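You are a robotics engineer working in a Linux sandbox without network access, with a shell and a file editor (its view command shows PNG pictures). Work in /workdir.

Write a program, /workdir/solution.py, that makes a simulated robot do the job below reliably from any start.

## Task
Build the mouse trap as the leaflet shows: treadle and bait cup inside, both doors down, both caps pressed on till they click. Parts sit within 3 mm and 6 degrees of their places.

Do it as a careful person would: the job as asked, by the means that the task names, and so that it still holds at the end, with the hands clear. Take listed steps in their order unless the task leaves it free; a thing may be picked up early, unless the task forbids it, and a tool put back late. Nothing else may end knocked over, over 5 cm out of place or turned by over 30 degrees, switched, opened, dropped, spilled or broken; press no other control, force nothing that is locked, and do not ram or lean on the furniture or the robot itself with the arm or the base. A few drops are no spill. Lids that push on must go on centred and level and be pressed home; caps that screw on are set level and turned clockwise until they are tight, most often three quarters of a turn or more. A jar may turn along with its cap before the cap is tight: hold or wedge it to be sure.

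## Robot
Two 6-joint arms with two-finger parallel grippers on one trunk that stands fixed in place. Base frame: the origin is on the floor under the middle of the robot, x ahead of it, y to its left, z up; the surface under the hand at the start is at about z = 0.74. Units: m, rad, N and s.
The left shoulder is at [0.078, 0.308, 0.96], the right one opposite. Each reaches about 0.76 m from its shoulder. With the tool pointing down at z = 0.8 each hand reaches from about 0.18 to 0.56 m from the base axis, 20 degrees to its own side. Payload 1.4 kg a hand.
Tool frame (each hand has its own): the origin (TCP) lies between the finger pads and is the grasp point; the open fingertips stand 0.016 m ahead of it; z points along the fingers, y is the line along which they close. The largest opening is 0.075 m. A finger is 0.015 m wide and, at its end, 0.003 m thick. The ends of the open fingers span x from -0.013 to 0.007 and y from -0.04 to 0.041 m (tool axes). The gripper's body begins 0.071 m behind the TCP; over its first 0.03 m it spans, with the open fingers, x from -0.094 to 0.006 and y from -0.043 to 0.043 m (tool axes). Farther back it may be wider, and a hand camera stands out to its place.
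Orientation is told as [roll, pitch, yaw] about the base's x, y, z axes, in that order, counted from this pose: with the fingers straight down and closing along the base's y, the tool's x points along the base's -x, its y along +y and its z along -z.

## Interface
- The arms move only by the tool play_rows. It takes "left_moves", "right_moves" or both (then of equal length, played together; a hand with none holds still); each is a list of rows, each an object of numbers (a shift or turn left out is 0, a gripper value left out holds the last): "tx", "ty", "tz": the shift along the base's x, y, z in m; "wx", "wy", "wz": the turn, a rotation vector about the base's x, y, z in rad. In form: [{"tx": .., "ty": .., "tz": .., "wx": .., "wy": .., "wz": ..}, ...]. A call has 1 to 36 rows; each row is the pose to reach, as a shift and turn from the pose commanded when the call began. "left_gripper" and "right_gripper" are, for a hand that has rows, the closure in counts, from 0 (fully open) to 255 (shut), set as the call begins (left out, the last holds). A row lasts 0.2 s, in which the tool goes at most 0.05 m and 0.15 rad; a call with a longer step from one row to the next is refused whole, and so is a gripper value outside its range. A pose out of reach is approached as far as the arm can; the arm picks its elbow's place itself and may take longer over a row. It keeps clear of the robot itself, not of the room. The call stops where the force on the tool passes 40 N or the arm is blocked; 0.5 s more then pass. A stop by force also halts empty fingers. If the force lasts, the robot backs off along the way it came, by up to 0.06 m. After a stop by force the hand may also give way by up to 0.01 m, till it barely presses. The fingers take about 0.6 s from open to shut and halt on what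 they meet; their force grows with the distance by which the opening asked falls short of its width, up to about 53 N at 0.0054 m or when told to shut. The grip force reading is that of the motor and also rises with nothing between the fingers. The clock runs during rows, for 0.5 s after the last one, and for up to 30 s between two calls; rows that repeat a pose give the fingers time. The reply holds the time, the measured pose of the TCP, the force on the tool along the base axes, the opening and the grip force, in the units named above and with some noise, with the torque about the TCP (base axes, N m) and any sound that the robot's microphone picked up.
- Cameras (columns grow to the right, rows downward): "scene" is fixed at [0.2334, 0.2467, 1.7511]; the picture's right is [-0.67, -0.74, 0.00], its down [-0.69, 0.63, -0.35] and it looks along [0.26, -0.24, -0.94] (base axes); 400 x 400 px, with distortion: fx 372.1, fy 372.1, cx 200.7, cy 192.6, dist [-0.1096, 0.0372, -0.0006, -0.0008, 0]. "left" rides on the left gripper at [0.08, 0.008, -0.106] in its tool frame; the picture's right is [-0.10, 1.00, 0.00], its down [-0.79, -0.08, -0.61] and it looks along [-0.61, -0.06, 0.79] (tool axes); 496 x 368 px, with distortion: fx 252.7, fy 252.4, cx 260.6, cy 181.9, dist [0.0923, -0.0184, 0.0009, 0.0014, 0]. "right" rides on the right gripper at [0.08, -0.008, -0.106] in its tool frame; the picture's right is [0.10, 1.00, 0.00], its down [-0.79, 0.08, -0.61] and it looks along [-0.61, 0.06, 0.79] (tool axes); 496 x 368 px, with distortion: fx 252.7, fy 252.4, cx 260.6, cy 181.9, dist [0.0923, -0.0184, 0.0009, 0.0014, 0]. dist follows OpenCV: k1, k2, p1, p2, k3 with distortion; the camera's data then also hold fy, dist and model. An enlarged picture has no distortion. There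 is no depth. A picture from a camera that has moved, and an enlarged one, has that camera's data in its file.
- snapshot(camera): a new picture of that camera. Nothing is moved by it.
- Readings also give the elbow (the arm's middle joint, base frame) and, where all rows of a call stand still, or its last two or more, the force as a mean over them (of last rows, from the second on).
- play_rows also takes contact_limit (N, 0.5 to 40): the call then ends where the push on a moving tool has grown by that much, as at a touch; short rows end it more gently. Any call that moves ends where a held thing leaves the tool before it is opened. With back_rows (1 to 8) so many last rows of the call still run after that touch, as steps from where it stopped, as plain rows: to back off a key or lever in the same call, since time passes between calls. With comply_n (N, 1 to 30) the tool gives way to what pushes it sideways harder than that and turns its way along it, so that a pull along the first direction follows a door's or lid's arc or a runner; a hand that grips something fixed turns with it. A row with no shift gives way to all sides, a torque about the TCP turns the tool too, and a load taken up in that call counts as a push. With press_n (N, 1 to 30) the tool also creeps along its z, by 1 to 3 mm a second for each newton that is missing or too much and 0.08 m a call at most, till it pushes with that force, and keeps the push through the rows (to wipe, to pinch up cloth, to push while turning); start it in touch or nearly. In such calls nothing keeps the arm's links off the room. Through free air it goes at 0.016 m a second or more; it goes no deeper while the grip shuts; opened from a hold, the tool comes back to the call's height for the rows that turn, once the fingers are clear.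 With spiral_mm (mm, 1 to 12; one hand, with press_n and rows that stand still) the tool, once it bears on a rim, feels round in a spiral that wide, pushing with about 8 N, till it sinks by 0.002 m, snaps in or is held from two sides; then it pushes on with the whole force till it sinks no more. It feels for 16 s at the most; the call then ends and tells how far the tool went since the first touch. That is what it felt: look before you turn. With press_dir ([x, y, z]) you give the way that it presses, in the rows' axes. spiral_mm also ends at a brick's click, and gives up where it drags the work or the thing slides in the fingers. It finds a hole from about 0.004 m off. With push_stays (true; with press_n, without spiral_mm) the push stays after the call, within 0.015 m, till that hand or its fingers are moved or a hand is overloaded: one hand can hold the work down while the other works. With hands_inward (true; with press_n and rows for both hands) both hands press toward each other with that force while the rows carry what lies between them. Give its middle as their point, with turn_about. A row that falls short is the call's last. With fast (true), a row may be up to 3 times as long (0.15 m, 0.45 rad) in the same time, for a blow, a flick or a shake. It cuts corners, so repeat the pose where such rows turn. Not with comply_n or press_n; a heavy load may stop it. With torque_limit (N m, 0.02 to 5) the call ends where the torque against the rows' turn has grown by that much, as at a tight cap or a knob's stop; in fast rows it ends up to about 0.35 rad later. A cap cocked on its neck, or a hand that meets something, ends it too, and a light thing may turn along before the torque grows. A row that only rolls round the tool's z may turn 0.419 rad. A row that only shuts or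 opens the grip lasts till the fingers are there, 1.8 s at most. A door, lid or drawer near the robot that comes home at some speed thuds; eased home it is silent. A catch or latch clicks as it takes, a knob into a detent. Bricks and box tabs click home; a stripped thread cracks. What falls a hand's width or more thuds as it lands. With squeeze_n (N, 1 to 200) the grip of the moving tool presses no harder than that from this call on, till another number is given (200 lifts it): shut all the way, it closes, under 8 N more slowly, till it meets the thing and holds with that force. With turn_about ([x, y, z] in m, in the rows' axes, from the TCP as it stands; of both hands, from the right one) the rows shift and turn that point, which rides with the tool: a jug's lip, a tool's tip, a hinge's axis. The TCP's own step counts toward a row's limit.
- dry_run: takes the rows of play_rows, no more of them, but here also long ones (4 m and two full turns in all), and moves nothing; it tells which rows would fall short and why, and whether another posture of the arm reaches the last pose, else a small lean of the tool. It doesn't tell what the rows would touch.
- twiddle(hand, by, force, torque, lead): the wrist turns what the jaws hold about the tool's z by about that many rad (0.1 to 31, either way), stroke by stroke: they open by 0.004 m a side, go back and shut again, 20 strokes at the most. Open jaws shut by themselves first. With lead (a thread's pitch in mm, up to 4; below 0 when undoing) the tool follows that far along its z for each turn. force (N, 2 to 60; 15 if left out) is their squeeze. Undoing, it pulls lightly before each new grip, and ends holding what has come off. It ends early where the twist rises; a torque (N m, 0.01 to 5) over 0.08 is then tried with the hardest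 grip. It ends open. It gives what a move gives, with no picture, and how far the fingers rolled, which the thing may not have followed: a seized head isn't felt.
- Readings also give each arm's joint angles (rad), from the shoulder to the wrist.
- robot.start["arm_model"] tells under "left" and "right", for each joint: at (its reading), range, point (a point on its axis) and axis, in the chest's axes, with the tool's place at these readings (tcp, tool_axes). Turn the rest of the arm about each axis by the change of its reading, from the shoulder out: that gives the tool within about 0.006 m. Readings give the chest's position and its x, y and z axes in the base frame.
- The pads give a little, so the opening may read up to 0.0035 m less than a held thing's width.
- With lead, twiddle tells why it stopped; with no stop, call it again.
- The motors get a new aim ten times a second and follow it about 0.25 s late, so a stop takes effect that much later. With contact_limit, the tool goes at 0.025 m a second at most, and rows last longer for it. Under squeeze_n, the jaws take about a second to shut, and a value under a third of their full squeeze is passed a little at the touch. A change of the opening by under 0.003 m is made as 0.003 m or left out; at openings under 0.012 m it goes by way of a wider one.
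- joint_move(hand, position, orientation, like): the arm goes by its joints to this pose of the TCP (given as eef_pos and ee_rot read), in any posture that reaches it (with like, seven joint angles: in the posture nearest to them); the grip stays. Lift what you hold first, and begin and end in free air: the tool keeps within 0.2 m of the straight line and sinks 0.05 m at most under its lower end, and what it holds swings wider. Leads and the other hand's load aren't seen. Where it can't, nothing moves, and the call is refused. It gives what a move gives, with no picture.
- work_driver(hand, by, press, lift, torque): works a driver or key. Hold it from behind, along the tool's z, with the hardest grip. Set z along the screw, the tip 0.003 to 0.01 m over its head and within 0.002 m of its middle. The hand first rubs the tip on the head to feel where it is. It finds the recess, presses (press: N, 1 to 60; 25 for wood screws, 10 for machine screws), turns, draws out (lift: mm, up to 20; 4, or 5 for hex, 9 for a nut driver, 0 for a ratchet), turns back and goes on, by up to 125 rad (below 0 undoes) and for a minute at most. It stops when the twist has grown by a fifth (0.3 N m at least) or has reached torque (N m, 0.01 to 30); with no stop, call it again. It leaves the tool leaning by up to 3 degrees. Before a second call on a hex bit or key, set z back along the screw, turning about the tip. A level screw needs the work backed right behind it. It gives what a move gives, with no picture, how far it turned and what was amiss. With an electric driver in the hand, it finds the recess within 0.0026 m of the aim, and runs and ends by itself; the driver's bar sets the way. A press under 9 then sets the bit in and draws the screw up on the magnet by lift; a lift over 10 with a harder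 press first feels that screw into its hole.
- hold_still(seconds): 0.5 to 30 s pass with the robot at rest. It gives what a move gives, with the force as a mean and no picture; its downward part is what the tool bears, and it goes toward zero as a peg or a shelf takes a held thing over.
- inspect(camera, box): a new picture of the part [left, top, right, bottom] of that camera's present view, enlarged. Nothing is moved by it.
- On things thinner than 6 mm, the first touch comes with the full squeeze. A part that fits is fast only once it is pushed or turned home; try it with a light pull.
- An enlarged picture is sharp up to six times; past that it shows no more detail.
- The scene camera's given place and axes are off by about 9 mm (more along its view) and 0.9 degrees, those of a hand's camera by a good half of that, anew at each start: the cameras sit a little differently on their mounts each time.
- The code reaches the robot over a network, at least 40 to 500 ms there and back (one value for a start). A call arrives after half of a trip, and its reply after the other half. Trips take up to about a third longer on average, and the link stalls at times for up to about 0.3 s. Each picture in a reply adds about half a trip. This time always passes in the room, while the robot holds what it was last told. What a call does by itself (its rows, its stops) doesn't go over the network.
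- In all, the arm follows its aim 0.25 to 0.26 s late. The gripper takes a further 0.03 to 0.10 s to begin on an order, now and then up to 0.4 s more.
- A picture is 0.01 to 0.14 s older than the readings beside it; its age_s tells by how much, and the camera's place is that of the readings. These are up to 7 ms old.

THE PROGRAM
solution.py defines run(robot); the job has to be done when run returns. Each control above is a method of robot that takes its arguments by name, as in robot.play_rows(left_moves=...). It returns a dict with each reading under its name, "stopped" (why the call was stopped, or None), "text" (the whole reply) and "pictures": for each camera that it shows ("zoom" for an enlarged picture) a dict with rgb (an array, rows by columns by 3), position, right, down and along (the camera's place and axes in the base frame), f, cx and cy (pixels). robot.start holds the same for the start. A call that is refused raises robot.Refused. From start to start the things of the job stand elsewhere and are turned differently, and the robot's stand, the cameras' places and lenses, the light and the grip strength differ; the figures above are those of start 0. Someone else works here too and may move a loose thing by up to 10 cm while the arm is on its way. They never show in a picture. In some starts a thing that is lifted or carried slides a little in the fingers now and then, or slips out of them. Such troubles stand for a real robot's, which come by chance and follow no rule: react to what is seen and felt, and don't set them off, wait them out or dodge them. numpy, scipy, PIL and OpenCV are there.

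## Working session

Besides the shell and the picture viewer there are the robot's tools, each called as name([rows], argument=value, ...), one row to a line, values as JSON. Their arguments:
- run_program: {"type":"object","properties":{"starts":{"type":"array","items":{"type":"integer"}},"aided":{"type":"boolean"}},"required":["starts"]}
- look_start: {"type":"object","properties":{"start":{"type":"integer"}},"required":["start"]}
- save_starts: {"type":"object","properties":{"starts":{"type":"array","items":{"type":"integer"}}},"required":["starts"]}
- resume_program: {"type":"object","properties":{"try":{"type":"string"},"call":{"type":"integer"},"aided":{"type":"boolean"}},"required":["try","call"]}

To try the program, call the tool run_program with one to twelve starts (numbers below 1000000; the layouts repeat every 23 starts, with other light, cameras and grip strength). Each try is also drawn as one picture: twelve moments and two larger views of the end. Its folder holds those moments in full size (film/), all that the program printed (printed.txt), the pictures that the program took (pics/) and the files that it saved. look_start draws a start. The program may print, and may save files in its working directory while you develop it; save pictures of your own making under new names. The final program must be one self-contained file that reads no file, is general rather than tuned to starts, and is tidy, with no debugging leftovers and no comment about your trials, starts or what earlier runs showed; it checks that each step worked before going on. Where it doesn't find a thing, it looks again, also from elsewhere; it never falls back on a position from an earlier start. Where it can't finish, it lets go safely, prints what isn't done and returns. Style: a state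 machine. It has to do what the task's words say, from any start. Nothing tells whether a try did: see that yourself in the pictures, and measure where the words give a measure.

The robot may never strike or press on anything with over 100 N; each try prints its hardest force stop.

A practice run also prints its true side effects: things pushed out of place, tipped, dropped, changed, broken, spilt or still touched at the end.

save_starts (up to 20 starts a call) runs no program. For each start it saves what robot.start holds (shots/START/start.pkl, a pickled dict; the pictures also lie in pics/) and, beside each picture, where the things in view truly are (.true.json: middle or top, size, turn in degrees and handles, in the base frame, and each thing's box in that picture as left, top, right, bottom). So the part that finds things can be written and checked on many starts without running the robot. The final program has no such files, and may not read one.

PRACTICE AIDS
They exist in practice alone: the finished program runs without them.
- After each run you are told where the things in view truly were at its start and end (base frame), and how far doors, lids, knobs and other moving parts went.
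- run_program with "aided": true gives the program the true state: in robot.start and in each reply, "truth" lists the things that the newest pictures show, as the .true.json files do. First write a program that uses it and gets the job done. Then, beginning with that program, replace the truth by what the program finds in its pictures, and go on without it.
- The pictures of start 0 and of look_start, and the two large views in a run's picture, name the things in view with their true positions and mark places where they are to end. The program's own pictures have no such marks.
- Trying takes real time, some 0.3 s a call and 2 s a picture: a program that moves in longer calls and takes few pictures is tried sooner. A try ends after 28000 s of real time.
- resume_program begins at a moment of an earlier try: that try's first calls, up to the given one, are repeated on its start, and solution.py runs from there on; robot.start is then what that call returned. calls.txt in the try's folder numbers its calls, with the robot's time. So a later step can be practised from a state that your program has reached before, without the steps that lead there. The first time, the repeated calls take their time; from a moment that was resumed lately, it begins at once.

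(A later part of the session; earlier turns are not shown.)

```bash
cd /workdir; cat src/f_find.py
```

```text
# ---------------------------------------------------------------- finding things

GOOD_FIT = 0.45
FINE, COARSE = (5, 3.5, 2.5, 1.5, 1), (12, 10, 8, 6, 4, 2.5, 1.5, 1)
WOOD_SPREAD, WHITE = np.float32([0.06, 0.065, 0.28]), np.float32([-0.24, 0.27, 0.75])


def commonest_brown(colours):
    colours = colours[::len(colours) // 4000 + 1]
    trials = colours[::len(colours) // 80 + 1]
    alike = np.linalg.norm((trials[:, None] - colours) / WOOD_SPREAD, axis=2) < 1.2
    best = np.argmax(alike.sum(1) * np.clip(trials[:, 0] / 0.15, 0.05, 1))
    return np.median(colours[np.linalg.norm((colours - trials[best]) / WOOD_SPREAD, axis=1) < 2], axis=0)


class Table:
    """The rectangle round all of the table top that was seen. Its own x points away from the robot."""

    def __init__(self):
        self.start_anew()

    def start_anew(self):
        self.cells = np.zeros((0, 2), np.float32)

    def take_in(self, view, camera):
        x, y = np.mgrid[0:1.2:0.005, -1:1:0.005]
        points = apply(inv(camera), np.dstack([x, y, np.full(x.shape, TABLE_Z)]))
        uv = view.pixels(points)
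        colours, seen = sample(view.tints(1.0), uv), view.shows(uv) & (points[..., 2] > 0)
        wood = commonest_brown(colours[seen & (x > 0.25) & (np.hypot(x, y) < 0.8)])
        top = np.uint8(seen & (np.linalg.norm((colours - wood) / WOOD_SPREAD, axis=2) < 2.8))
        top = cv2.morphologyEx(top, cv2.MORPH_OPEN, np.ones((7, 7)))
        _, labels, stats, _ = cv2.connectedComponentsWithStats(cv2.dilate(top, np.ones((9, 9))))
        self.include(np.dstack([x, y])[(labels == 1 + np.argmax(stats[1:, 4])) & (top > 0)])

    def include(self, cells):
        self.cells = cv2.convexHull(np.float32(np.vstack([self.cells, cells])))[:, 0]
        yaws = np.arange(-90, 90) * DEG
        spans = np.ptp(self.cells @ [np.cos(yaws), np.sin(yaws)], axis=0)
        self.T = turn(2, yaws[np.argmin(spans * np.roll(spans, 90) + 0.01 * spans)])
        self.low, self.high = (self.cells @ self.T[:2, :2]).min(0), (self.cells @ self.T[:2, :2]).max(0)

    def inside(self, points):
        """How far points lie within the front edge, and within the other three, where walls stand."""
        u, v = np.moveaxis(points[..., :2] @ self.T[:2, :2], -1, 0)
        return u - self.low[0], np.minimum(self.high[0] - u, np.minimum(v - self.low[1], self.high[1] - v))


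def on_table(T, mm, degrees, slack=1.5):
    """Prior for a thing at world pose T that may be elsewhere on the table, but hardly above it or tilted."""
    upright = carried(pose(T[:3, :3]))
    return upright.T @ belief((mm, mm, slack), (0.4 * slack, 0.4 * slack, degrees)) @ upright


def loose(kind, T, mm, degrees):
    """Prior for a loose part that was last seen at world pose T."""
    spin = 0.5 if kind.round else degrees
    return on_table(T, mm, spin) if kind.stands(T) else belief(0.6 * mm, (degrees, degrees, spin))


class Sight:
    """A view of the table from a camera whose pose is known, to be searched for things.

    The known things are left out of the search. The bases are searched, but not taken for the table.
    """

    def __init__(self, view, camera, table, known=(), bases=()):
        self.view, self.camera, self.back, self.table = view, camera, inv(camera), table
        self.covered, self.screens, self.maps = view.blind.copy(), [], {}
        for thing in known:
            self.cover(thing.shape, thing.T)
        uv = np.dstack(np.meshgrid(*(np.arange(0, n, 4) for n in view.size)))
        ground = self.ground(uv, TABLE_Z)
        taken = sum((silhouette(view, base.shape.corners, self.back @ base.T) for base in bases), self.covered)
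        top = (np.minimum(*table.inside(ground)) > 0) & (taken[::4, ::4] == 0)
        self.wood = commonest_brown(view.tints(1.0)[::4, ::4][top]) if top.sum() > 50 else None
        self.scale = view.f / np.median(apply(self.back, ground[top])[:, 2]) if top.any() else view.f
        over = [np.minimum(*table.inside(self.ground(uv, TABLE_Z + z))) > -0.02 for z in (0, 0.09)]
        self.over = cv2.resize(np.uint8(over[0] | over[1]), view.size.tolist(), interpolation=cv2.INTER_NEAREST)

    def ground(self, uv, z):
        """Where the rays of these pixels come down to height z."""
        rays = self.view.rays(uv) @ self.camera[:3, :3].T
        return self.camera[:3, 3] + rays * (z - self.camera[2, 3]) / np.minimum(rays[..., 2:], -1e-3)

    def cover(self, shape, T):
        self.covered |= cv2.dilate(silhouette(self.view, shape.corners, self.back @ T), np.ones((3, 3)))
        self.screens.append((shape, self.back @ T, 0.5 * MM))

    def evidence(self, kind, gloss):
        """For each pixel: near 1 for the kind's colour, near -1 for the table's, 0 where something covers it."""
        if (kind, gloss) not in self.maps:
            colours = self.view.tints(round(2.5 * MM * self.scale) + 1 if kind is TUNNEL else 1.0) - self.wood
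            off, shine = ((colour - kind.look.colour) / kind.look.spread for colour in (colours, WHITE))
            if gloss:
                off -= np.clip(cv2.transform(off, shine[None]) / (shine @ shine), 0, gloss)[..., None] * shine
            own, wood = (np.exp(-0.5 * cv2.transform(d * d, np.ones((1, 3)))) for d in (off, colours / WOOD_SPREAD))
            self.maps[kind, gloss] = (own - wood - 0.004) / (own + wood + 0.012) * (kind is LEAFLET or self.over)
        return self.maps[kind, gloss] * (1 - self.covered)

    def shade(self, kind, T, evidence, reach):
        """Slides the kind's coloured patch over the evidence; returns its best score and the pose there."""
        C = apply(self.back @ T, np.vstack(kind.patch))
        uv = self.view.pixels(C)
        if C[:, 2].min() < 0.03 or np.ptp(uv, axis=0).max() > 2 * self.view.size[0]:
            return 0.0, T
        step = int(np.ptp(uv, axis=0).max() / 60) + 1
        low, size = uv.min(0).astype(int) - 3 * step, (np.ptp(uv, axis=0).astype(int) // step + 7) * step
        reach = (int(reach) // step + 1) * step
        mask, around = (cv2.resize(np.float32(image), None, fx=1 / step, fy=1 / step, interpolation=cv2.INTER_AREA)
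                        for image in (silhouette(self.view, kind.patch, self.back @ T, low, size),
                                      window(evidence, low - reach, low + size + reach)))
        rim = cv2.dilate(mask, np.ones((7, 7))) - cv2.dilate(mask, np.ones((3, 3)))
        score = (cv2.matchTemplate(around, mask / (mask.sum() + 1), cv2.TM_CCORR)
                 - cv2.matchTemplate(np.maximum(around, 0), 0.7 * rim / (rim.sum() + 1), cv2.TM_CCORR))
        _, best, _, at = cv2.minMaxLoc(score)
        return best, self.moved(T, apply(self.camera, C.mean(0)), step * np.array(at) - reach)

    def moved(self, T, point, offset):
        """Pose T slid over the table so that a point of it moves by offset in the picture."""
        return shift(*(self.ground(self.view.pixels(apply(self.back, point)) + offset, point[2]) - point)) @ T

    def spots(self, kind, evidence):
        """Patches of the kind's colour, first those of its size with the table all round: where they lie, and their extent."""
        corners, found = np.vstack(kind.patch), []
        _, labels, stats, centres = cv2.connectedComponentsWithStats(cv2.dilate(np.uint8(evidence > 0.4), np.ones((3, 3))))
        for label, ((x, y, w, h, area), centre) in enumerate(zip(stats, centres)):
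            if area < 25 or not label:
                continue
            place = self.ground(centre, kind.rest + corners[:, 2].mean())
            full = np.sort(np.ptp(corners, axis=0))[1:].prod() * (self.view.f / apply(self.back, place)[2]) ** 2
            if min(self.table.inside(place)) > -0.04 and area > 0.08 * full:
                box = np.s_[max(y - 6, 0):y + h + 6, max(x - 6, 0):x + w + 6]
                inner, outer = (cv2.dilate(np.uint8(labels[box] == label), np.ones((size, size))) for size in (5, 13))
                mass, ringed = np.maximum(evidence[box], 0)[inner > 0].sum(), np.mean(evidence[box][outer > inner] < -0.6)
                found.append((min(mass / full, 1) / max(area / full / 3, 1) * (0.1 + ringed ** 2), place, max(w, h)))
        return [spot[1:] for spot in sorted(found, key=lambda spot: -spot[0])[:6]]

    def judge(self, kind, T, evidence):
        """Lays the kind's edges on the picture near pose T; returns how well edges and colour agree, and the pose."""
        view, shape = self.view, kind.shape
        offset, _ = slide(view, shape, self.back @ T, (3 * MM + 0.04 * shape.size) * self.scale + 2, self.screens, 1.5)
        T = self.moved(T, apply(T, shape.points.mean(0)), offset)
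        match = fit([view], shape, self.back @ T, on_table(T, 5, 1 if kind.round else 6), self.screens, (4, 2.5, 1.5))
        T = self.camera @ match.T
        colour = self.shade(kind, T, evidence, 0)[0]
        front, walls = self.table.inside(T[:3, 3])
        return (match.quality * min(1, match.count / 12) + 0.5 * colour) * (colour > 0.1 and front > -0.005 and walls > 0.035), T

    def guesses(self, kind, place, extent, evidence):
        """The poses in which the kind's patch covers a spot best."""
        yaws = [0] if kind.round else np.arange(0, 360 / kind.folds, 10) * DEG
        if kind is LEAFLET:
            yaws = yaw_of(self.table.T) + np.arange(-130, -40, 10) * DEG
        reach, middle = max(extent / 2, 0.3 * kind.shape.size * self.scale), np.vstack(kind.patch).mean(0)
        tried = [self.shade(kind, flat(*place[:2], kind.rest, yaw) @ shift(*-middle[:2]), evidence, reach)
                 for yaw in yaws]
        scores = np.array([score for score, _ in tried])
        peaks = (scores >= np.maximum(np.roll(scores, 1), np.roll(scores, -1))) & (scores > max(0.08, scores.max() / 2))
        return [self.shade(kind, tried[k][1], evidence, reach / 3)[1] for k in np.argsort(-scores) if peaks[k]][:4]

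    def bare(self, thing):
        """Whether the bare table shows where this thing should be."""
        kind = thing.kind
        if self.wood is None or not kind.stands(thing.T):
            return False
        evidence, T = self.evidence(kind, kind.look.gloss), thing.T
        return self.shade(kind, T, evidence, 0)[0] < -0.5 and self.shade(kind, T, evidence, 8 * MM * self.scale)[0] < 0

    def search(self, kind):
        """The pose of the likeliest thing of this kind that is not yet covered, or None."""
        best = 0.76, None
        for gloss in sorted({0, kind.look.gloss}) if self.wood is not None else ():
            evidence = self.evidence(kind, gloss)
            for place, extent in self.spots(kind, evidence):
                judged = [self.judge(kind, T, evidence) for T in self.guesses(kind, place, extent, evidence)]
                best = max([best] + judged, key=lambda one: one[0])
                if best[0] > 1.0:
                    return best[1]
        return best[1]


def attitudes(kind):
    """Turns in which a fallen thing may lie: on each of the largest faces round it, or leaning in any way."""
    if kind.round:
        ups = turn(1, np.arange(0, 181, 15) * DEG)[:, :3, 2]
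    else:
        hull = ConvexHull(kind.shape.hull)
        a, b, c = np.moveaxis(hull.points[hull.simplices], 1, 0)
        height, angle = np.linspace(-0.98, 0.98, 56), np.arange(56) * 2.4
        ups = []
        for up in [Z, *-hull.equations[np.argsort(-np.linalg.norm(np.cross(b - a, c - a), axis=1))[:20], :3],
                   *np.c_[np.cos(angle), np.sin(angle), np.tan(np.arcsin(height))] * np.sqrt(1 - height ** 2)[:, None]]:
            if all((kind.turns[:, :3, :3] @ up @ other).max() < 0.985 for other in ups):
                ups.append(up)
    step = np.clip(0.02 / kind.shape.size, 12 * DEG, 20 * DEG)
    return [turn(2, yaw) @ pose(Rotation.align_vectors([Z], [up])[0].as_matrix())
            for up in ups for yaw in np.arange(0, 2 * np.pi, step)]


class Hunt:
    """Searches several close sights at once for a part that may lie in any way, on the table or on the board."""

    def __init__(self, kind, sights, things):
        self.kind, self.sights, self.middle = kind, sights, np.vstack(kind.patch).mean(0)
        self.evidence = [(sight.evidence(kind, 0) + sight.evidence(kind, kind.look.gloss)) / 2 for sight in sights]
        self.views = [sight.view.placed(sight.camera) for sight in sights]
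        self.screens = [(thing.shape, thing.T, 0.5 * MM) for thing in things]
        self.scale = np.mean([sight.scale for sight in sights])

    def spots(self, near):
        """Points over the table round near at which two sights or more show the kind's colour, and none the table."""
        grid = np.mgrid[-0.16:0.16:0.004, -0.16:0.16:0.004, 0.004:0.11:0.004].T.reshape(-1, 80, 3) + [*near[:2], TABLE_Z]
        size, slack = np.linalg.norm(np.ptp(np.vstack(self.kind.patch), axis=0)), int(7 * MM * self.scale) + 1
        seen = np.array([sample(cv2.dilate(evidence, np.ones((slack, slack))), uv) * sight.view.shows(uv)
                         for sight, evidence in zip(self.sights, self.evidence)
                         for uv in [sight.view.pixels(apply(sight.back, grid))]])
        votes = np.sort(np.maximum(seen, 0), axis=0)[:-1].sum(0) * (seen.min(0) > -0.8)
        votes *= np.minimum(*self.sights[0].table.inside(grid)) > -0.01
        votes, grid = votes.ravel(), grid.reshape(-1, 3)
        while (blurred := gaussian_filter(votes.reshape(-1, 80, 80), 0.2 * size / 0.004, mode="constant")).max() > 0.005:
            close = np.linalg.norm(grid - grid[np.argmax(blurred)], axis=1) < 0.7 * size
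            spot = np.average(grid[close], axis=0, weights=votes[close] + 1e-9)
            votes[np.linalg.norm(grid - spot, axis=1) < 0.6 * size + 0.015] = 0
            yield spot

    def shaded(self, T, reach):
        """How well the kind's patch can cover its colour within reach of pose T, and the pose at which it does."""
        spot, A, b, total = apply(T, self.middle), 0.02 * np.eye(3), np.zeros(3), 0
        for sight, evidence in zip(self.sights, self.evidence):
            score, moved = sight.shade(self.kind, T, evidence, reach * self.scale)
            point = apply(moved, self.middle)
            ray = unit(point - sight.camera[:3, 3])
            across = max(score, 0) * (np.eye(3) - np.outer(ray, ray))
            A, b, total = A + across, b + across @ (point - spot), total + score
        T = shift(*np.linalg.solve(A, b)) @ T
        return total / len(self.sights), max(T, laid(self.kind.shape, T), key=lambda T: T[2, 3])

    def promise(self, T):
        return np.mean([slide(view, self.kind.shape, T, 4 * MM * self.scale, self.screens, 3.0)[1] for view in self.views])

    def judged(self, T):
        """The merit of the fit that begins at pose T, its quality and its pose."""
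        kind, shape = self.kind, self.kind.shape
        prior = belief(8, (15, 15, 0.5 if kind.round else 15))
        for widths in (16, 11, 8), (6, 4, 3):
            T = fit(self.views, shape, T, prior, self.screens, widths).T
        matches = [fit([view], shape, T, belief(1.2, 1), self.screens, FINE[1:]) for view in self.views]
        count, agree = np.sum([(match.count, match.count * match.quality) for match in matches], axis=0)
        colour = self.shaded(T, 0)[0]
        likely = colour > 0.1 and count > 30 and lowest(shape, T) > TABLE_Z - 4 * MM
        return likely * (agree - 0.35 * count) * (0.5 + colour), agree / max(count, 1), T

    def search(self, near, likely=()):
        """The pose of the part, or None. The likely poses are tried besides those that the colours suggest."""
        best = max([(0, 0, None)] + [self.judged(T) for T in likely], key=lambda one: one[0])
        needed = min(1500 * self.kind.shape.size, 100)
        for spot in islice(self.spots(near), 5):
            tried = [self.shaded(shift(*spot) @ R @ shift(*-self.middle), 0.25 * self.kind.shape.size)
                     for R in attitudes(self.kind)]
            tried = sorted(tried, key=lambda one: -one[0])[:len(tried) if self.kind is DOOR else 300]
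            tried = sorted(tried, key=lambda one: -one[0] - 2 * self.promise(one[1]))[:40]
            best = max([best] + [self.judged(T) for _, T in tried], key=lambda one: one[0])
            if best[0] > 1.5 * needed and best[1] > GOOD_FIT + 0.2:
                break
        return best[2] if best[0] > needed and best[1] > GOOD_FIT + 0.05 else None


def blind_arm(view, camera, name, q):
    """Marks where an arm stands in another camera's view."""
    gripper = silhouette(view, gripper_shape(OPEN).corners, inv(camera) @ forward(name, q))
    view.blind |= cv2.dilate(gripper, np.ones((15, 15)))
    for centre, radius in zip(apply(inv(camera), balls(name, q)), RADII[:ARM_BALLS]):
        if centre[2] > radius:
            size = radius * view.f * np.linalg.norm(centre) / centre[2] ** 2
            cv2.circle(view.blind, np.rint(view.pixels(centre)).astype(int).tolist(), int(size), 1, -1)
```

```bash
cd /workdir; wc -l src/*.py; ls dev; cat dev/build.sh
```

```text
   177 src/a_geo.py
   325 src/b_shape.py
   267 src/c_vis.py
   277 src/d_rig.py
   196 src/e_kinds.py
   278 src/f_find.py
   185 src/g_world.py
   492 src/h_plan.py
   248 src/i_eyes.py
   567 src/j_job.py
  3012 total
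a.txt
b.txt
build.sh
cal.pkl
cl.py
col.py
dbg.py
e1.py
ed.py
ev.sh
fr.py
hook.py
inject.py
jams.py
lay.png
lay.py
lib.py
mos.py
n.sh
o.png
o2.png
old
ov.py
p.py
p1.py
pics.py
pm.py
prep.py
raw.py
rp.py
sh.py
st.py
sv
t1.py
t10.py
t11.py
t12.py
t13.py
t14.py
t15.py
t16.py
t17.py
t18.py
t19.py
t2.py
t20.py
t21.py
t22.py
t23.py
t24.py
t25.py
t26.py
t27.py
t28.py
t29.py
t3.py
t30.py
t31.py
t32.py
t33.py
t34.py
t35.py
t4.py
t5.py
t6.py
t7.py
t8.py
t9.py
tl.py
trace.py
w.sh
wl.py
x1.py
x2.py
x3.py
x4.py
x5.py
x_drag.py
x_fr.py
x_gl.py
x_look.py
x_pivot.py
x_tun.py
xh.py
#!/bin/bash
# build.sh final | dev | <experiment file>
cd /workdir
case "$1" in
 final) cat src/*.py > solution.py;;
 dev) cat src/*.py dev/hook.py dev/trace.py > solution.py;;
 drop) (cat src/*.py dev/hook.py dev/trace.py dev/inject.py; echo "_KINDS='$2'.split(','); _COUNT=$3; _SALT=${4:-0}; _STATES='${5:-carry,set_down}'.split(','); _CHANCE=0.6") > solution.py;;
 *) cat src/*.py "$1" dev/hook.py > solution.py;;
esac
python -c "import ast;ast.parse(open('solution.py').read())" && wc -l solution.py
```

```bash
cd /workdir; cat src/h_plan.py
```

```text
# ---------------------------------------------------------------- planning

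DETOUR, ANY_ONE, WIDEST = 2.5, -100, OPEN - 7 * MM
DRAG_STEP, DRAG_CELLS, TABLE_FRICTION = 0.02, 20, 0.7
DOOR_LYING = laid(DOOR.shape, turn(1, 86.8 * DEG) @ shift(z=-0.05))


def way_up(hand, tool, rise, height, slant):
    """Joint angles from a tool pose up by height, or None.

    Above rise the hand backs off by that share of its lean, and it may be drawn in to stay in reach.
    """
    inward, way = unit((arm_base(hand.name) - tool[:3, 3]) * [1, 1, 0]), []
    back = -slant * tool[:3, 2] * [1, 1, 0] / max(-tool[2, 2], 0.6)
    for dz in np.r_[np.linspace(0, rise, int(rise / 0.025) + 2), np.linspace(rise, height, 5)[1:]]:
        pulls = np.arange(0, 0.1 if dz > rise else 0.001, 0.005)
        q = inverse(hand.name, np.array([shift(*(pull * inward + (dz - rise) * (dz > rise) * back + dz * Z)) @ tool
                                         for pull in pulls]))
        if not hand.allows(q).any():
            return None
        way.append(q[np.argmax(hand.allows(q))])
    return way


def rise_at(kind, seat=None):
    """How far a thing has to go straight up to be well clear of where it stands."""
    return seat.gate + 0.02 if seat else 0.04 if kind is DOOR else 0.025


def toppled(shape, T):
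    """The attitude in which a thing comes to rest that is let go on the table at pose T."""
    spokes, nudges = shape.skin.mean(0) - shape.hull, turn(2, np.arange(0, 360, 5) * DEG)
    nudges = np.r_[[np.eye(4)], nudges @ turn(0, 2 * DEG) @ nudges.transpose(0, 2, 1)]
    while k := np.argmin(((nudges @ T)[:, 2, :3] @ spokes.T).max(1)):
        T = nudges[k] @ T
    return laid(shape, pose(T[:3, :3]))


def let_go(pick):
    """The attitude nearest to upright in which this hold can put a fallen thing on the table, after its cost.

    If it cannot turn the thing, that is the attitude in which it was taken. The last item is how the thing then rests.
    """
    G, shape = pick.grip.G, pick.thing.shape
    axis = G[:3, 1] * np.sign(G[:3, 1] @ np.cross(Z, G[:3, 2]))
    for degrees, above in product((0, 12, 24, 33, 50, 65, 90, 105), (0, 3 * MM)):
        attitude = shift(z=above) @ laid(shape, exp6(np.r_[0, 0, 0, degrees * DEG * axis]))
        if (attitude @ G)[2, 2] < -0.3 and clears_table(gripper_shape(pick.grip.width + 20 * MM), attitude @ G):
            break
    else:
        degrees, attitude = 130, laid(shape, pose(pick.T[:3, :3]))
    rest = toppled(shape, attitude)
    return (degrees / 8, attitude, None) if rest[2, 2] > 0.95 else (degrees / 16 + 4 * DETOUR, attitude, rest)


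def pivoting(grip, degrees):
    """How a door that is held askew by its top is swung in the fingers: its poses before and after, and the new grip."""
    sign, hinge = np.sign(grip.G[0, 2]), shift(*apply(grip.G @ PAD, 4 * MM * Z))
    start, end = (laid(DOOR.shape, shift(-sign * swing / 2 * MM) @ turn(1, -sign * (8 + swing) * DEG)) for swing in (0, degrees))
    return start, end, Grip(hinge @ turn(1, sign * degrees * DEG) @ inv(hinge) @ grip.G, grip.width)


def pivots(grip):
    return grip.G[2, 3] > 0.088 and abs(grip.G[1, 1]) > 0.95 and -0.85 < grip.G[2, 2] < -0.42


class Hold:
    """A hand holding a thing at pose T by a grip.

    opening is that of the fingers before or after. way leads up from there, straight for the first rise, and
    blockers are in it. Fingers that are hooked under the thing first have to go back to the tool pose clear.
    Where a door is swung in the fingers, swung is the hold that this leads to and onward the one in its seat.
    Where the thing is dragged here, track lists the shifts on its way.
    """

    def __init__(self, hand, thing, grip, T, seat, opening, rise, way, blockers, clear):
        self.hand, self.thing, self.grip, self.T, self.seat, self.clear = hand, thing, grip, T, seat, clear
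        self.opening, self.rise, self.way, self.upper, self.blockers = opening, rise, way, way[-4:], blockers
        self.cost = grip.cost + DETOUR * len(blockers)
        self.local = self.swung = self.onward = self.track = None


class Planner:
    """Chooses the next thing to move, as a pair of holds: where it is taken and where it is put."""

    def __init__(self, world, hands):
        self.world, self.hands = world, hands
        self.failed, self.board_moves = [], 0

    def clear_of_other(self, hand, q):
        other = next(name for name in SIDE if name != hand.name)
        return arms_apart(hand.name, q, other, self.world.parking(other))

    def strains(self, hand, kind, poses, grip, seat=None):
        """The strain of holding a thing at each pose, in each of its like turns."""
        tools = poses[..., None, :, :] @ kind.turns @ grip.G
        return np.maximum(hand.strain(tools), hand.strain(shift(z=rise_at(kind, seat)) @ tools))

    def hidden(self, hold):
        """The share of the held thing that the hand's camera does not see, just above its place."""
        thing, T = hold.thing, shift(z=hold.seat.gate - 0.004 if hold.seat else 0.004) @ hold.T
        points = apply(T, thing.shape.points[::len(thing.shape.points) // 20 + 1])
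        camera, lens = T @ hold.grip.G @ hold.hand.mount(), hold.hand.lens
        eye, hidden = camera[:3, 3], ~lens.shows(lens.pixels(apply(inv(camera), points)), 10)
        for other in self.world.things:
            if other is not thing and (other.kind, thing.kind) != (RACK, DOOR) and np.linalg.norm((other.T - T)[:2, 3]) < 0.2:
                hidden |= other.shape.hides(apply(inv(other.T), eye), apply(inv(other.T), points))
        return hidden.mean()

    def failures(self, hold):
        """How often a hold like this one has been tried in vain."""
        gaps = [gap(one.T @ one.grip.G, hold.T @ hold.grip.G) for one in self.failed if one.hand is hold.hand]
        return sum(distance < 0.02 and angle < 0.15 for distance, angle in gaps)

    def hold_at(self, hand, thing, grip, T, seat):
        """The hold on the thing at just this pose; None if it is out of reach or something fixed is in the way."""
        world, kind, tool, rise = self.world, thing.kind, T @ grip.G, rise_at(thing.kind, seat)
        if seat and not hand.sees_foot(grip):
            return None
        least, clear = snug(thing.shape, grip, tuple(T[2, :3].round(2))), None
        if least > WIDEST and T[2, 2] > 0.9 and grip not in kind.grips:
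            least, clear, rise = snug(thing.shape, grip, tuple(-grip.G[:3, 2])), shift(z=-0.03), rise + 0.03
        if least > WIDEST:
            return None
        if not seat and not kind.stands(T) and lowest(thing.shape, T) > TABLE_Z + 0.008:
            rise += 0.06 if kind in (DOOR, TUNNEL) else 0.02
        opening = np.clip(least + (19 if kind.stands(T) else 10) * MM, 13 * MM, OPEN) if grip.width else 0
        gripper, movable = gripper_shape(opening), set(world.of(*PARTS)) - set(world.of(DOOR))
        bodies = [(gripper, np.eye(4))] + [(gripper, clear)] * (clear is not None)
        height = max(rise + 0.01, SAFE_Z - min(lowest(gripper, tool), lowest(thing.shape, T)))
        found, margin = [], 0 if kind.stands(T) else -MM
        for slant in (0.7, 0, 1.3):
            way = way_up(hand, tool, rise, height, slant)
            if way is None or not self.clear_of_other(hand, np.array(way)):
                continue
            hit = {one for q in way for one in world.in_way(hand.name, q, bodies, [thing], margin)}
            if grip.width:
                tools = forward(hand.name, np.array(way[:1] * (grip.after is not grip) + way[-4:]))
                hit.update(world.grazed(thing, T, tools @ inv(grip.after.G)))
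            if hit <= movable:
                blockers = [one for one in world.things if one in hit]
                found.append(Hold(hand, thing, grip, T, seat, opening, rise, way, blockers, clear))
                found[-1].local = inv(world.board.T) @ T
                if not hit:
                    break
        return min(found, key=lambda hold: hold.cost, default=None)

    def hold(self, hand, thing, grip, T, seat=None):
        """The best hold with this hand and grip on the thing at pose T or a like one, or None."""
        strains, best = self.strains(hand, thing.kind, T, grip, seat), None
        for k in np.argsort(strains)[:12]:
            if strains[k] + grip.cost >= (best.cost - 0.1 if best else np.inf):
                break
            hold = self.hold_at(hand, thing, grip, T @ thing.kind.turns[k], seat)
            if hold:
                hold.cost += strains[k] + 3 * self.hidden(hold) + 1.5 * self.failures(hold)
                if seat:
                    hold.cost += 2 * hand.sees_little(self.world.board, shift(z=hold.rise) @ hold.T @ grip.G, thing, inv(grip.G))
                best = hold if not best or hold.cost < best.cost else best
        return best

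    def holds(self, thing, T, seat=None, slack=2.2, more=()):
        """The holds on the thing at pose T, by its own grips or more, that are within slack of the best, best first."""
        tries = [(self.strains(hand, thing.kind, T, grip, seat).min() + grip.cost, hand, grip)
                 for hand in self.hands for grip in dict.fromkeys([*thing.kind.grips, *more])
                 if not seat or grip.after is grip]
        found, best = [], np.inf
        for least, hand, grip in sorted(tries, key=lambda one: one[0]):
            if least >= best + slack:
                break
            hold = self.hold(hand, thing, grip, T, seat)
            if hold:
                found, best = found + [hold], min(best, hold.cost)
        return sorted(found, key=lambda hold: hold.cost)

    def viewpoints(self, hand, points, count, other):
        """Postures in which the hand's camera sees the points above the fingers, near by and unlike each other."""
        q = np.random.default_rng(0).uniform((-0.8, -0.6, 0.9, -0.3, 1.0, -1.6), (1.5, 1.2, 2.6, 1.4, 2.15, 1.6), (40000, 6))
        tools = forward(hand.name, q)
        cameras = tools @ hand.mount()
        C = (points - cameras[:, None, :3, 3]) @ cameras[:, :3, :3]
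        uv = hand.lens.pixels(C)
        good = (hand.lens.shows(uv, 25).all(1) & (uv[..., 1].mean(1) < hand.lens.centre[1] - 25)
                & (tools[:, 2, 3] > SAFE_Z + 0.08) & (tools[:, 2, 2] < -0.6))
        q, distance, novelty = q[good], np.linalg.norm(C[good].mean(1), axis=1), np.full(good.sum(), 1.5)
        while count and np.isfinite(novelty).any():
            k = np.argmax(novelty - 3 * distance)
            novelty[k] = -np.inf
            if (not self.world.in_way(hand.name, q[k], BARE_HAND, margin=0.05)
                    and self.world.route(hand, hand.joints(), q[k], other) is not None):
                yield q[k]
                count, novelty = count - 1, np.minimum(novelty, np.linalg.norm((q - q[k]) * [1.5, 1, 1, 1, 1.5, 0.6], axis=1))

    def spots(self, yaws):
        """Poses on the floor under all of the table."""
        x, y, yaw = np.meshgrid(np.arange(0.2, 0.72, 0.025), np.arange(-0.6, 0.6, 0.025), yaws)
        poses = turn(2, yaw.ravel())
        poses[:, :2, 3] = np.c_[x.ravel(), y.ravel()]
        return poses[np.minimum(*self.world.table.inside(poses[:, :3, 3])) > 0.04]

    def set_down(self, picks, onward=(), reserved=(), attitude=None, rest=None):
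        """The best of the picks with a hold on a free spot from which one of the onward holds can follow.

        The thing is let go as it rests, or in the given attitude, from which it tips to rest: upright, if not given.
        """
        thing, best = picks[0].thing, (np.inf, None, None)
        kind, world, picks, onward = thing.kind, self.world, picks[:8], (onward or picks)[:8 if rest is None else 16]
        folds = kind.folds if attitude is None and kind is not DOOR else 1
        if rest is None:
            rest = DOOR_LYING if kind is DOOR else shift(z=kind.rest)
        spots = self.spots(np.arange(0, 360 / folds, 30) * DEG)
        room = world.room(kind.shape, spots @ rest, [one for one in world.things + list(reserved) if one is not thing])
        spots, room = spots[room > 0.025], room[room > 0.025]
        crowd = 12 * np.maximum(0.11 - room, 0) + 1.5 * np.linalg.norm(spots[:, :2, 3] - thing.T[:2, 3], axis=1)
        puts, rests = spots @ (rest if attitude is None else attitude), spots @ rest
        there, on = (np.array([hold.cost + self.strains(hold.hand, kind, poses, hold.grip.after).min(1)
                               + hold.grip.after.cost for hold in holds]) for holds, poses in ((picks, puts), (onward, rests)))
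        estimates = crowd + there.min(0) + on.min(0)
        for n in np.argsort(estimates)[:200]:
            if estimates[n] >= best[0] - 0.2:
                break
            pick, last = picks[np.argmin(there[:, n])], onward[np.argmin(on[:, n])]
            place = self.hold(pick.hand, thing, pick.grip.after, puts[n])
            again = place and not place.blockers and self.hold(last.hand, thing, last.grip.after, rests[n])
            if again:
                best = min(best, (crowd[n] + pick.cost + place.cost + again.cost + last.cost, pick, place),
                           key=lambda option: option[0])
        return best

    def pinchers(self, thing, rest):
        """Holds, whatever the reach, that could take a thing which lies in this attitude."""
        return [Hold(hand, thing, grip, rest, None, 0, 0, [], [], None) for grip in pinched(thing.kind, rest)
                for hand in self.hands if snug(thing.shape, grip, tuple(rest[2, :3].round(2))) < WIDEST]

    def stand_up(self, picks, onward=(), reserved=()):
        """Like set_down, for a fallen thing. If one grip cannot get it upright, it is laid ready for one that can."""
        options = [(np.inf, None, None)]
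        for (turning, attitude, rest), pick in sorted(zip(map(let_go, picks), picks), key=lambda one: one[0][0] + one[1].cost):
            if sum(bool(option[1]) for option in options) < 2:
                pinchers = [] if rest is None else self.pinchers(pick.thing, rest)
                for hold in pinchers:
                    hold.cost += let_go(hold)[0]
                cost, pick, place = self.set_down([pick], sorted(pinchers, key=lambda hold: hold.cost) or onward, reserved,
                                                  attitude, rest)
                options.append((cost + turning, pick, place))
        return min(options, key=lambda option: option[0])

    def pivot(self, pick, seat):
        """Like set_down, for a door that is swung in the fingers on its way to the seat."""
        hand, thing, world = pick.hand, pick.thing, self.world
        for degrees in 44, 30, 18:
            start, end, grip = pivoting(pick.grip, degrees)
            if onward := self.hold(hand, thing, grip, world.board.T @ seat.T, seat):
                break
        else:
            return np.inf, None, None
        spots = self.spots(np.arange(0, 360, 15) * DEG)
        room = world.room(thing.shape, spots @ end, [one for one in world.things if one is not thing])
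        costs = (hand.strain(spots @ start @ pick.grip.G) + hand.strain(spots @ end @ grip.G) + 12 * np.maximum(0.11 - room, 0)
                 + 1.5 * np.linalg.norm(spots[:, :2, 3] - thing.T[:2, 3], axis=1) + np.where(room > 0.025, 0, np.inf))
        for n in np.argsort(costs)[:150]:
            swung = np.isfinite(costs[n]) and self.hold_at(hand, thing, grip, spots[n] @ end, None)
            place = swung and not swung.blockers and self.hold_at(hand, thing, pick.grip, spots[n] @ start, None)
            if place and not place.blockers:
                place.swung, place.onward = swung, onward
                return pick.cost + costs[n] + onward.cost, pick, place
        return np.inf, None, None

    def door_detours(self, picks, seat):
        """Moves for a door that cannot go straight to the seat: it is swung in the fingers, or first laid down for that."""
        thing, onward = picks[0].thing, []
        swings = (self.pivot(pick, seat) for pick in picks if pivots(pick.grip))
        options = list(islice((option for option in swings if option[1]), 2))
        if options:
            return options
        for again in self.pinchers(thing, DOOR_LYING):
            if place := pivots(again.grip) and self.pivot(again, seat)[2]:
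                again.cost += place.onward.cost
                onward.append(again)
        picks = [pick for pick in picks if abs(pick.grip.G[1, 1]) > 0.9 and (DOOR_LYING @ pick.grip.G)[2, 2] ** 2 > 0.4]
        if not picks or not onward:
            return []
        cost, pick, place = self.set_down(picks, sorted(onward, key=lambda hold: hold.cost))
        return [(cost + DETOUR, pick, place)]

    def tracks(self, pick):
        """Yields the cells of a grid to which this hold can drag its thing, the nearest first, each with the way there."""
        world, hand, thing, tool = self.world, pick.hand, pick.thing, pick.T @ pick.grip.G
        tip = fingertip(tool)
        lever = TABLE_FRICTION * (tip[2] - TABLE_Z)
        steps = [step for step in sorted(product((-1, 0, 1), repeat=2), key=np.linalg.norm)[1:] if thing.fallen()
                 or (np.abs(apply(inv(pick.T), tip + lever * np.r_[unit(step), 0])[:2]) < thing.shape.high[:2]).all()]
        bodies, ways, queue = [(gripper_shape(0), np.eye(4))], {(0, 0): []}, deque([(0, 0)])
        while queue:
            last = queue.popleft()
            for cell in ((last[0] + dx, last[1] + dy) for dx, dy in steps):
                if cell not in ways and np.abs(cell).max() <= DRAG_CELLS:
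                    moved = shift(*np.multiply(cell, DRAG_STEP))
                    ways[cell], q, T = ways[last] + [moved], inverse(hand.name, moved @ tool), moved @ pick.T
                    margin = min(2 * len(ways[cell]) - 3, 5) * MM
                    if (hand.allows(q) and np.min(world.table.inside(apply(T, thing.shape.hull))) > 2 * margin
                            and all(apart(thing.shape, T, one.shape, one.T, margin) for one in world.things if one is not thing)
                            and not world.in_way(hand.name, q, bodies, [thing], -MM) and self.clear_of_other(hand, q)):
                        queue.append(cell)
                        yield cell, ways[cell]

    def drag(self, thing):
        """Like set_down, for a thing that no grip can take: it is drawn along the table to where one can.

        A standing thing that cannot be hooked only gets a short pull, which brings it a little nearer.
        """
        kind, span = thing.kind, range(-DRAG_CELLS, DRAG_CELLS + 1)
        poses = np.array([shift(x * DRAG_STEP, y * DRAG_STEP) for x in span for y in span]) @ thing.T
        takers = [(hand, grip) for hand in self.hands for grip in (pinched(kind, thing.T) if thing.fallen() else kind.grips)
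                  if grip.cost < 1]
        ease = np.array([self.strains(hand, kind, poses, grip).min(1) + grip.cost for hand, grip in takers])
        roomy = self.world.room(kind.shape, poses, [one for one in self.world.things if one is not thing]) > 0.015

        @lru_cache(maxsize=None)
        def takeable(n):
            holds = (self.hold(takers[k][0], thing, takers[k][1], poses[n]) for k in np.argsort(ease[:, n])[:6] if ease[k, n] < 1.5)
            return roomy[n] and any(hold and not hold.blockers and hold.cost < 2 for hold in holds)

        tries = sorted(((hand.strain(thing.T @ grip.G) + grip.cost, hand, grip) for grip in touches(kind, thing.T)
                        for hand in self.hands), key=lambda one: one[0])
        picks = (self.hold_at(hand, thing, grip, thing.T, None) for cost, hand, grip in tries if np.isfinite(cost))
        for pick in islice((pick for pick in picks if pick and not pick.blockers and self.failures(pick) < 3), 120):
            for (x, y), track in self.tracks(pick):
                if len(track) > 1 and takeable(span.index(x) * len(span) + span.index(y)):
                    track = track if thing.fallen() or pick.grip.cost < UNHOOKED else track[:2]
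                    if place := self.hold_at(pick.hand, thing, pick.grip, track[-1] @ thing.T, None):
                        place.track = track
                        return 3 * DETOUR, pick, place
        return np.inf, None, None

    def cleared(self, pick, place, depth=2):
        """The move itself, or the one that first takes a loose thing out of its way."""
        for hold in (pick, place):
            if hold.blockers:
                space = Thing(Kind("hand", gripper_shape(hold.opening)), hold.T @ hold.grip.G)
                return self.aside(hold.blockers[0], [space], depth)
        return pick, place

    def aside(self, thing, reserved, depth=2):
        """A move that takes a part to a free spot, clear of the reserved things, or None."""
        picks = self.picks(thing) if depth else []
        if not picks:
            return None
        if thing.fallen():
            seat = next(seat for seat in self.world.open_seats() if seat.kind is thing.kind)
            _, pick, place = self.stand_up(picks, self.holds(thing, self.world.board.T @ seat.T, seat), reserved)
        else:
            _, pick, place = self.set_down(picks, (), reserved)
        return pick and self.cleared(pick, place, depth - 1)

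    def picks(self, thing, slack=None):
        """The holds on a thing where it is. A door cannot be stood down to be taken anew, so all of its holds count."""
        slack = slack or (np.inf if thing.kind is DOOR or thing.fallen() else 2.2)
        return self.holds(thing, thing.T, None, slack, pinched(thing.kind, thing.T) if thing.fallen() else ())

    def options(self, thing, picks, seat):
        """Moves that bring a part to the seat, or nearer to it, each as cost, pick and place."""
        kind, T = thing.kind, self.world.board.T @ seat.T
        if not picks:
            return []
        if thing.fallen() and kind is not DOOR:
            places = self.holds(thing, T, seat)
            return [self.stand_up(picks, places)] if places else []
        taken = [pick.grip for pick in picks if thing.fallen() and pick.grip.G[2, 2] < -0.85]
        places = self.holds(thing, T, seat, np.inf if kind is DOOR else 2.2, taken)
        options = [(pick.cost + place.cost, pick, place) for pick in picks for place in places
                   if pick.hand is place.hand and pick.grip.after is place.grip]
        if kind is DOOR:
            return options or self.door_detours(picks, seat)
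        if places and all(option[0] > DETOUR + 0.5 for option in options):
            cost, pick, place = self.set_down(picks, places)
            options.append((cost + DETOUR, pick, place))
        return options

    def part_move(self):
        """The next move for the present step of the leaflet, or None.

        Of two like parts, one that has fallen or lies on the board goes first, and neither is left without a way.
        """
        kind, table = self.world.open_seats()[0].kind, {}
        seats = [seat for seat in self.world.open_seats() if seat.kind is kind]
        for thing in self.world.of(kind):
            picks = self.picks(thing)
            moves = {seat: [option for option in self.options(thing, picks, seat) if option[1]] for seat in seats}
            if not any(moves.values()) and kind.tops and not thing.stand and (drag := self.drag(thing))[1]:
                moves = {seat: [drag] for seat in seats}
            table.update({(thing, seat): moves[seat] for seat in seats})
        options = []
        for (thing, seat), moves in table.items():
            later = [move[0] for (other, place), rest in table.items() if other is not thing and place is not seat for move in rest]
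            later = 0.9 * min(later + [20]) - 100 * self.world.on_board(thing) - 3 * thing.fallen()
            options += [(cost + later, pick, place) for cost, pick, place in moves]
        moves = (self.cleared(pick, place) for _, pick, place in sorted(options, key=lambda option: option[0])[:4])
        return next(filter(None, moves), None)

    def reroute(self, pick, seat):
        """Where a thing can go from the fingers as it now sits in them: into the seat, if given, or onto the table."""
        hand, thing, held = pick.hand, pick.thing, copy(pick)
        held.grip = Grip(inv(hand.hold), pick.grip.width)
        T = seat and self.world.board.T @ seat.T
        if seat and thing.kind is DOOR and pivots(held.grip) and (place := self.pivot(held, seat)[2]):
            return place
        place = seat and self.hold(hand, thing, held.grip, T, seat)
        if place and not place.blockers and (thing.kind is not TUNNEL or abs(held.grip.G[2, 1]) < 0.06):
            return place
        if thing.kind is DOOR:
            return self.hold(hand, thing, held.grip, pick.T) or self.set_down([held])[2]
        return self.stand_up([held], self.holds(thing, T, seat) if seat else [pick])[2]

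    def board_costs(self, poses):
        """An estimate of how awkward the rest of the work is with the board at each of these poses."""
        total = np.zeros(len(poses))
        for kind in GUIDE, TUNNEL, DOOR, HANDLE:
            things = self.world.of(kind)
            if not things:
                continue
            if kind is DOOR:
                picks = min(filter(None, map(self.picks, things)), key=len, default=[])
                ways = [(pick.cost, pick.hand, pick.grip) for pick in picks
                        if pick.grip.cost < 1.15 and pick.hand.sees_foot(pick.grip)]
            else:
                starts = np.array([thing.T for thing in things])
                ways = [(min(self.strains(hand, kind, starts, grip).min(1).mean() + grip.cost, DETOUR + 1), hand, grip)
                        for hand in self.hands for grip in kind.grips if grip.after is grip and grip.cost < 1.15]
            for seat in self.world.open_seats():
                if seat.kind is kind:
                    total += np.min([np.full(len(poses), 12.0)] + [
                        cost + 1.5 * (self.strains(hand, kind, poses @ seat.T, grip, seat).min(1) + grip.cost)
                        for cost, hand, grip in ways], axis=0)
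        return total

    def board_move(self, worth):
        """A move that brings the board to a place that is better by more than worth, or makes room there."""
        world, board = self.world, self.world.board
        now = self.board_costs(board.T[None])[0] - worth
        if now < 0 or self.board_moves > 2:
            return None
        spots = self.spots(yaw_of(board.T) + np.arange(-90, 91, 15) * DEG) @ shift(z=BOARD.rest)
        spots = spots[np.hypot(spots[:, 0, 3], spots[:, 1, 3]) < 0.58]
        spots = spots[world.room(board.shape, spots, world.of(FRAME, RACK, LEAFLET)) > 0.02]
        costs = (self.board_costs(spots) + 3 * np.linalg.norm(spots[:, :2, 3] - board.T[:2, 3], axis=1)
                 + np.array([abs(yaw_of(inv(board.T) @ T)) for T in spots]))
        spots, costs, loose = spots[costs < now], costs[costs < now], world.of(*PARTS)
        room = np.array([world.room(board.shape, spots, [thing]) for thing in loose])
        costs += np.where(room < 0.014, DETOUR, 15 * np.maximum(0.035 - room, 0)).sum(0)
        picks = self.holds(board, board.T, None, 1.2) if (costs < now).any() else []
        for n in np.argsort(costs)[:40 if picks else 0]:
            if costs[n] >= now:
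                break
            usable = [(pick.cost + self.strains(pick.hand, BOARD, spots[n], pick.grip)[0], pick)
                      for pick in picks]
            for cost, pick in sorted(usable, key=lambda option: option[0])[:3]:
                place = self.hold(pick.hand, board, pick.grip, spots[n])
                if place:
                    crowding = [thing for thing, distance in zip(loose, room[:, n]) if distance < 0.014] or self.shut_in(spots[n])
                    move = self.aside(crowding[0], [Thing(TRAP, spots[n])]) if crowding else self.cleared(pick, place)
                    if move:
                        return move
        return None

    def shut_in(self, T):
        """The parts of the last steps that the hands can take now, but could not with the trap standing at pose T."""
        world, trap = self.world, Thing(TRAP, T)
        world.things.append(trap)
        things = [thing for thing in world.of(TUNNEL, HANDLE, CAP) if not self.picks(thing, ANY_ONE)]
        world.things.remove(trap)
        return [thing for thing in things if self.picks(thing, ANY_ONE)]

    def early_move(self):
        """A move that takes a later part aside which lies on the board, or which the trap would keep the hands from."""
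        world = self.world
        awkward = [*filter(world.on_board, world.of(GUIDE, CUP, TUNNEL, HANDLE, CAP)), *self.shut_in(world.board.T)]
        moves = (self.aside(thing, [Thing(TRAP, world.board.T)]) for thing in awkward if thing.kind is not world.open_seats()[0].kind)
        return next(filter(None, moves), None)

    def room_move(self):
        """A move that takes a loose part away from the neighbourhood of one that is shut in."""
        world, kind = self.world, self.world.open_seats()[0].kind
        moves = (self.aside(other, [Thing(TRAP, flat(*thing.T[:2, 3], TABLE_Z, yaw)) for yaw in (0, 1, 2)])
                 for thing in world.of(kind) for other in world.near(thing.T) if other.kind not in (kind, DOOR))
        return next(filter(None, moves), None)

    def next_move(self):
        first = not self.world.built and not any(map(self.world.on_board, self.world.of(*PARTS))) and self.board_move(DETOUR)
        return first or self.early_move() or self.part_move() or self.board_move(0.5) or self.room_move()
```

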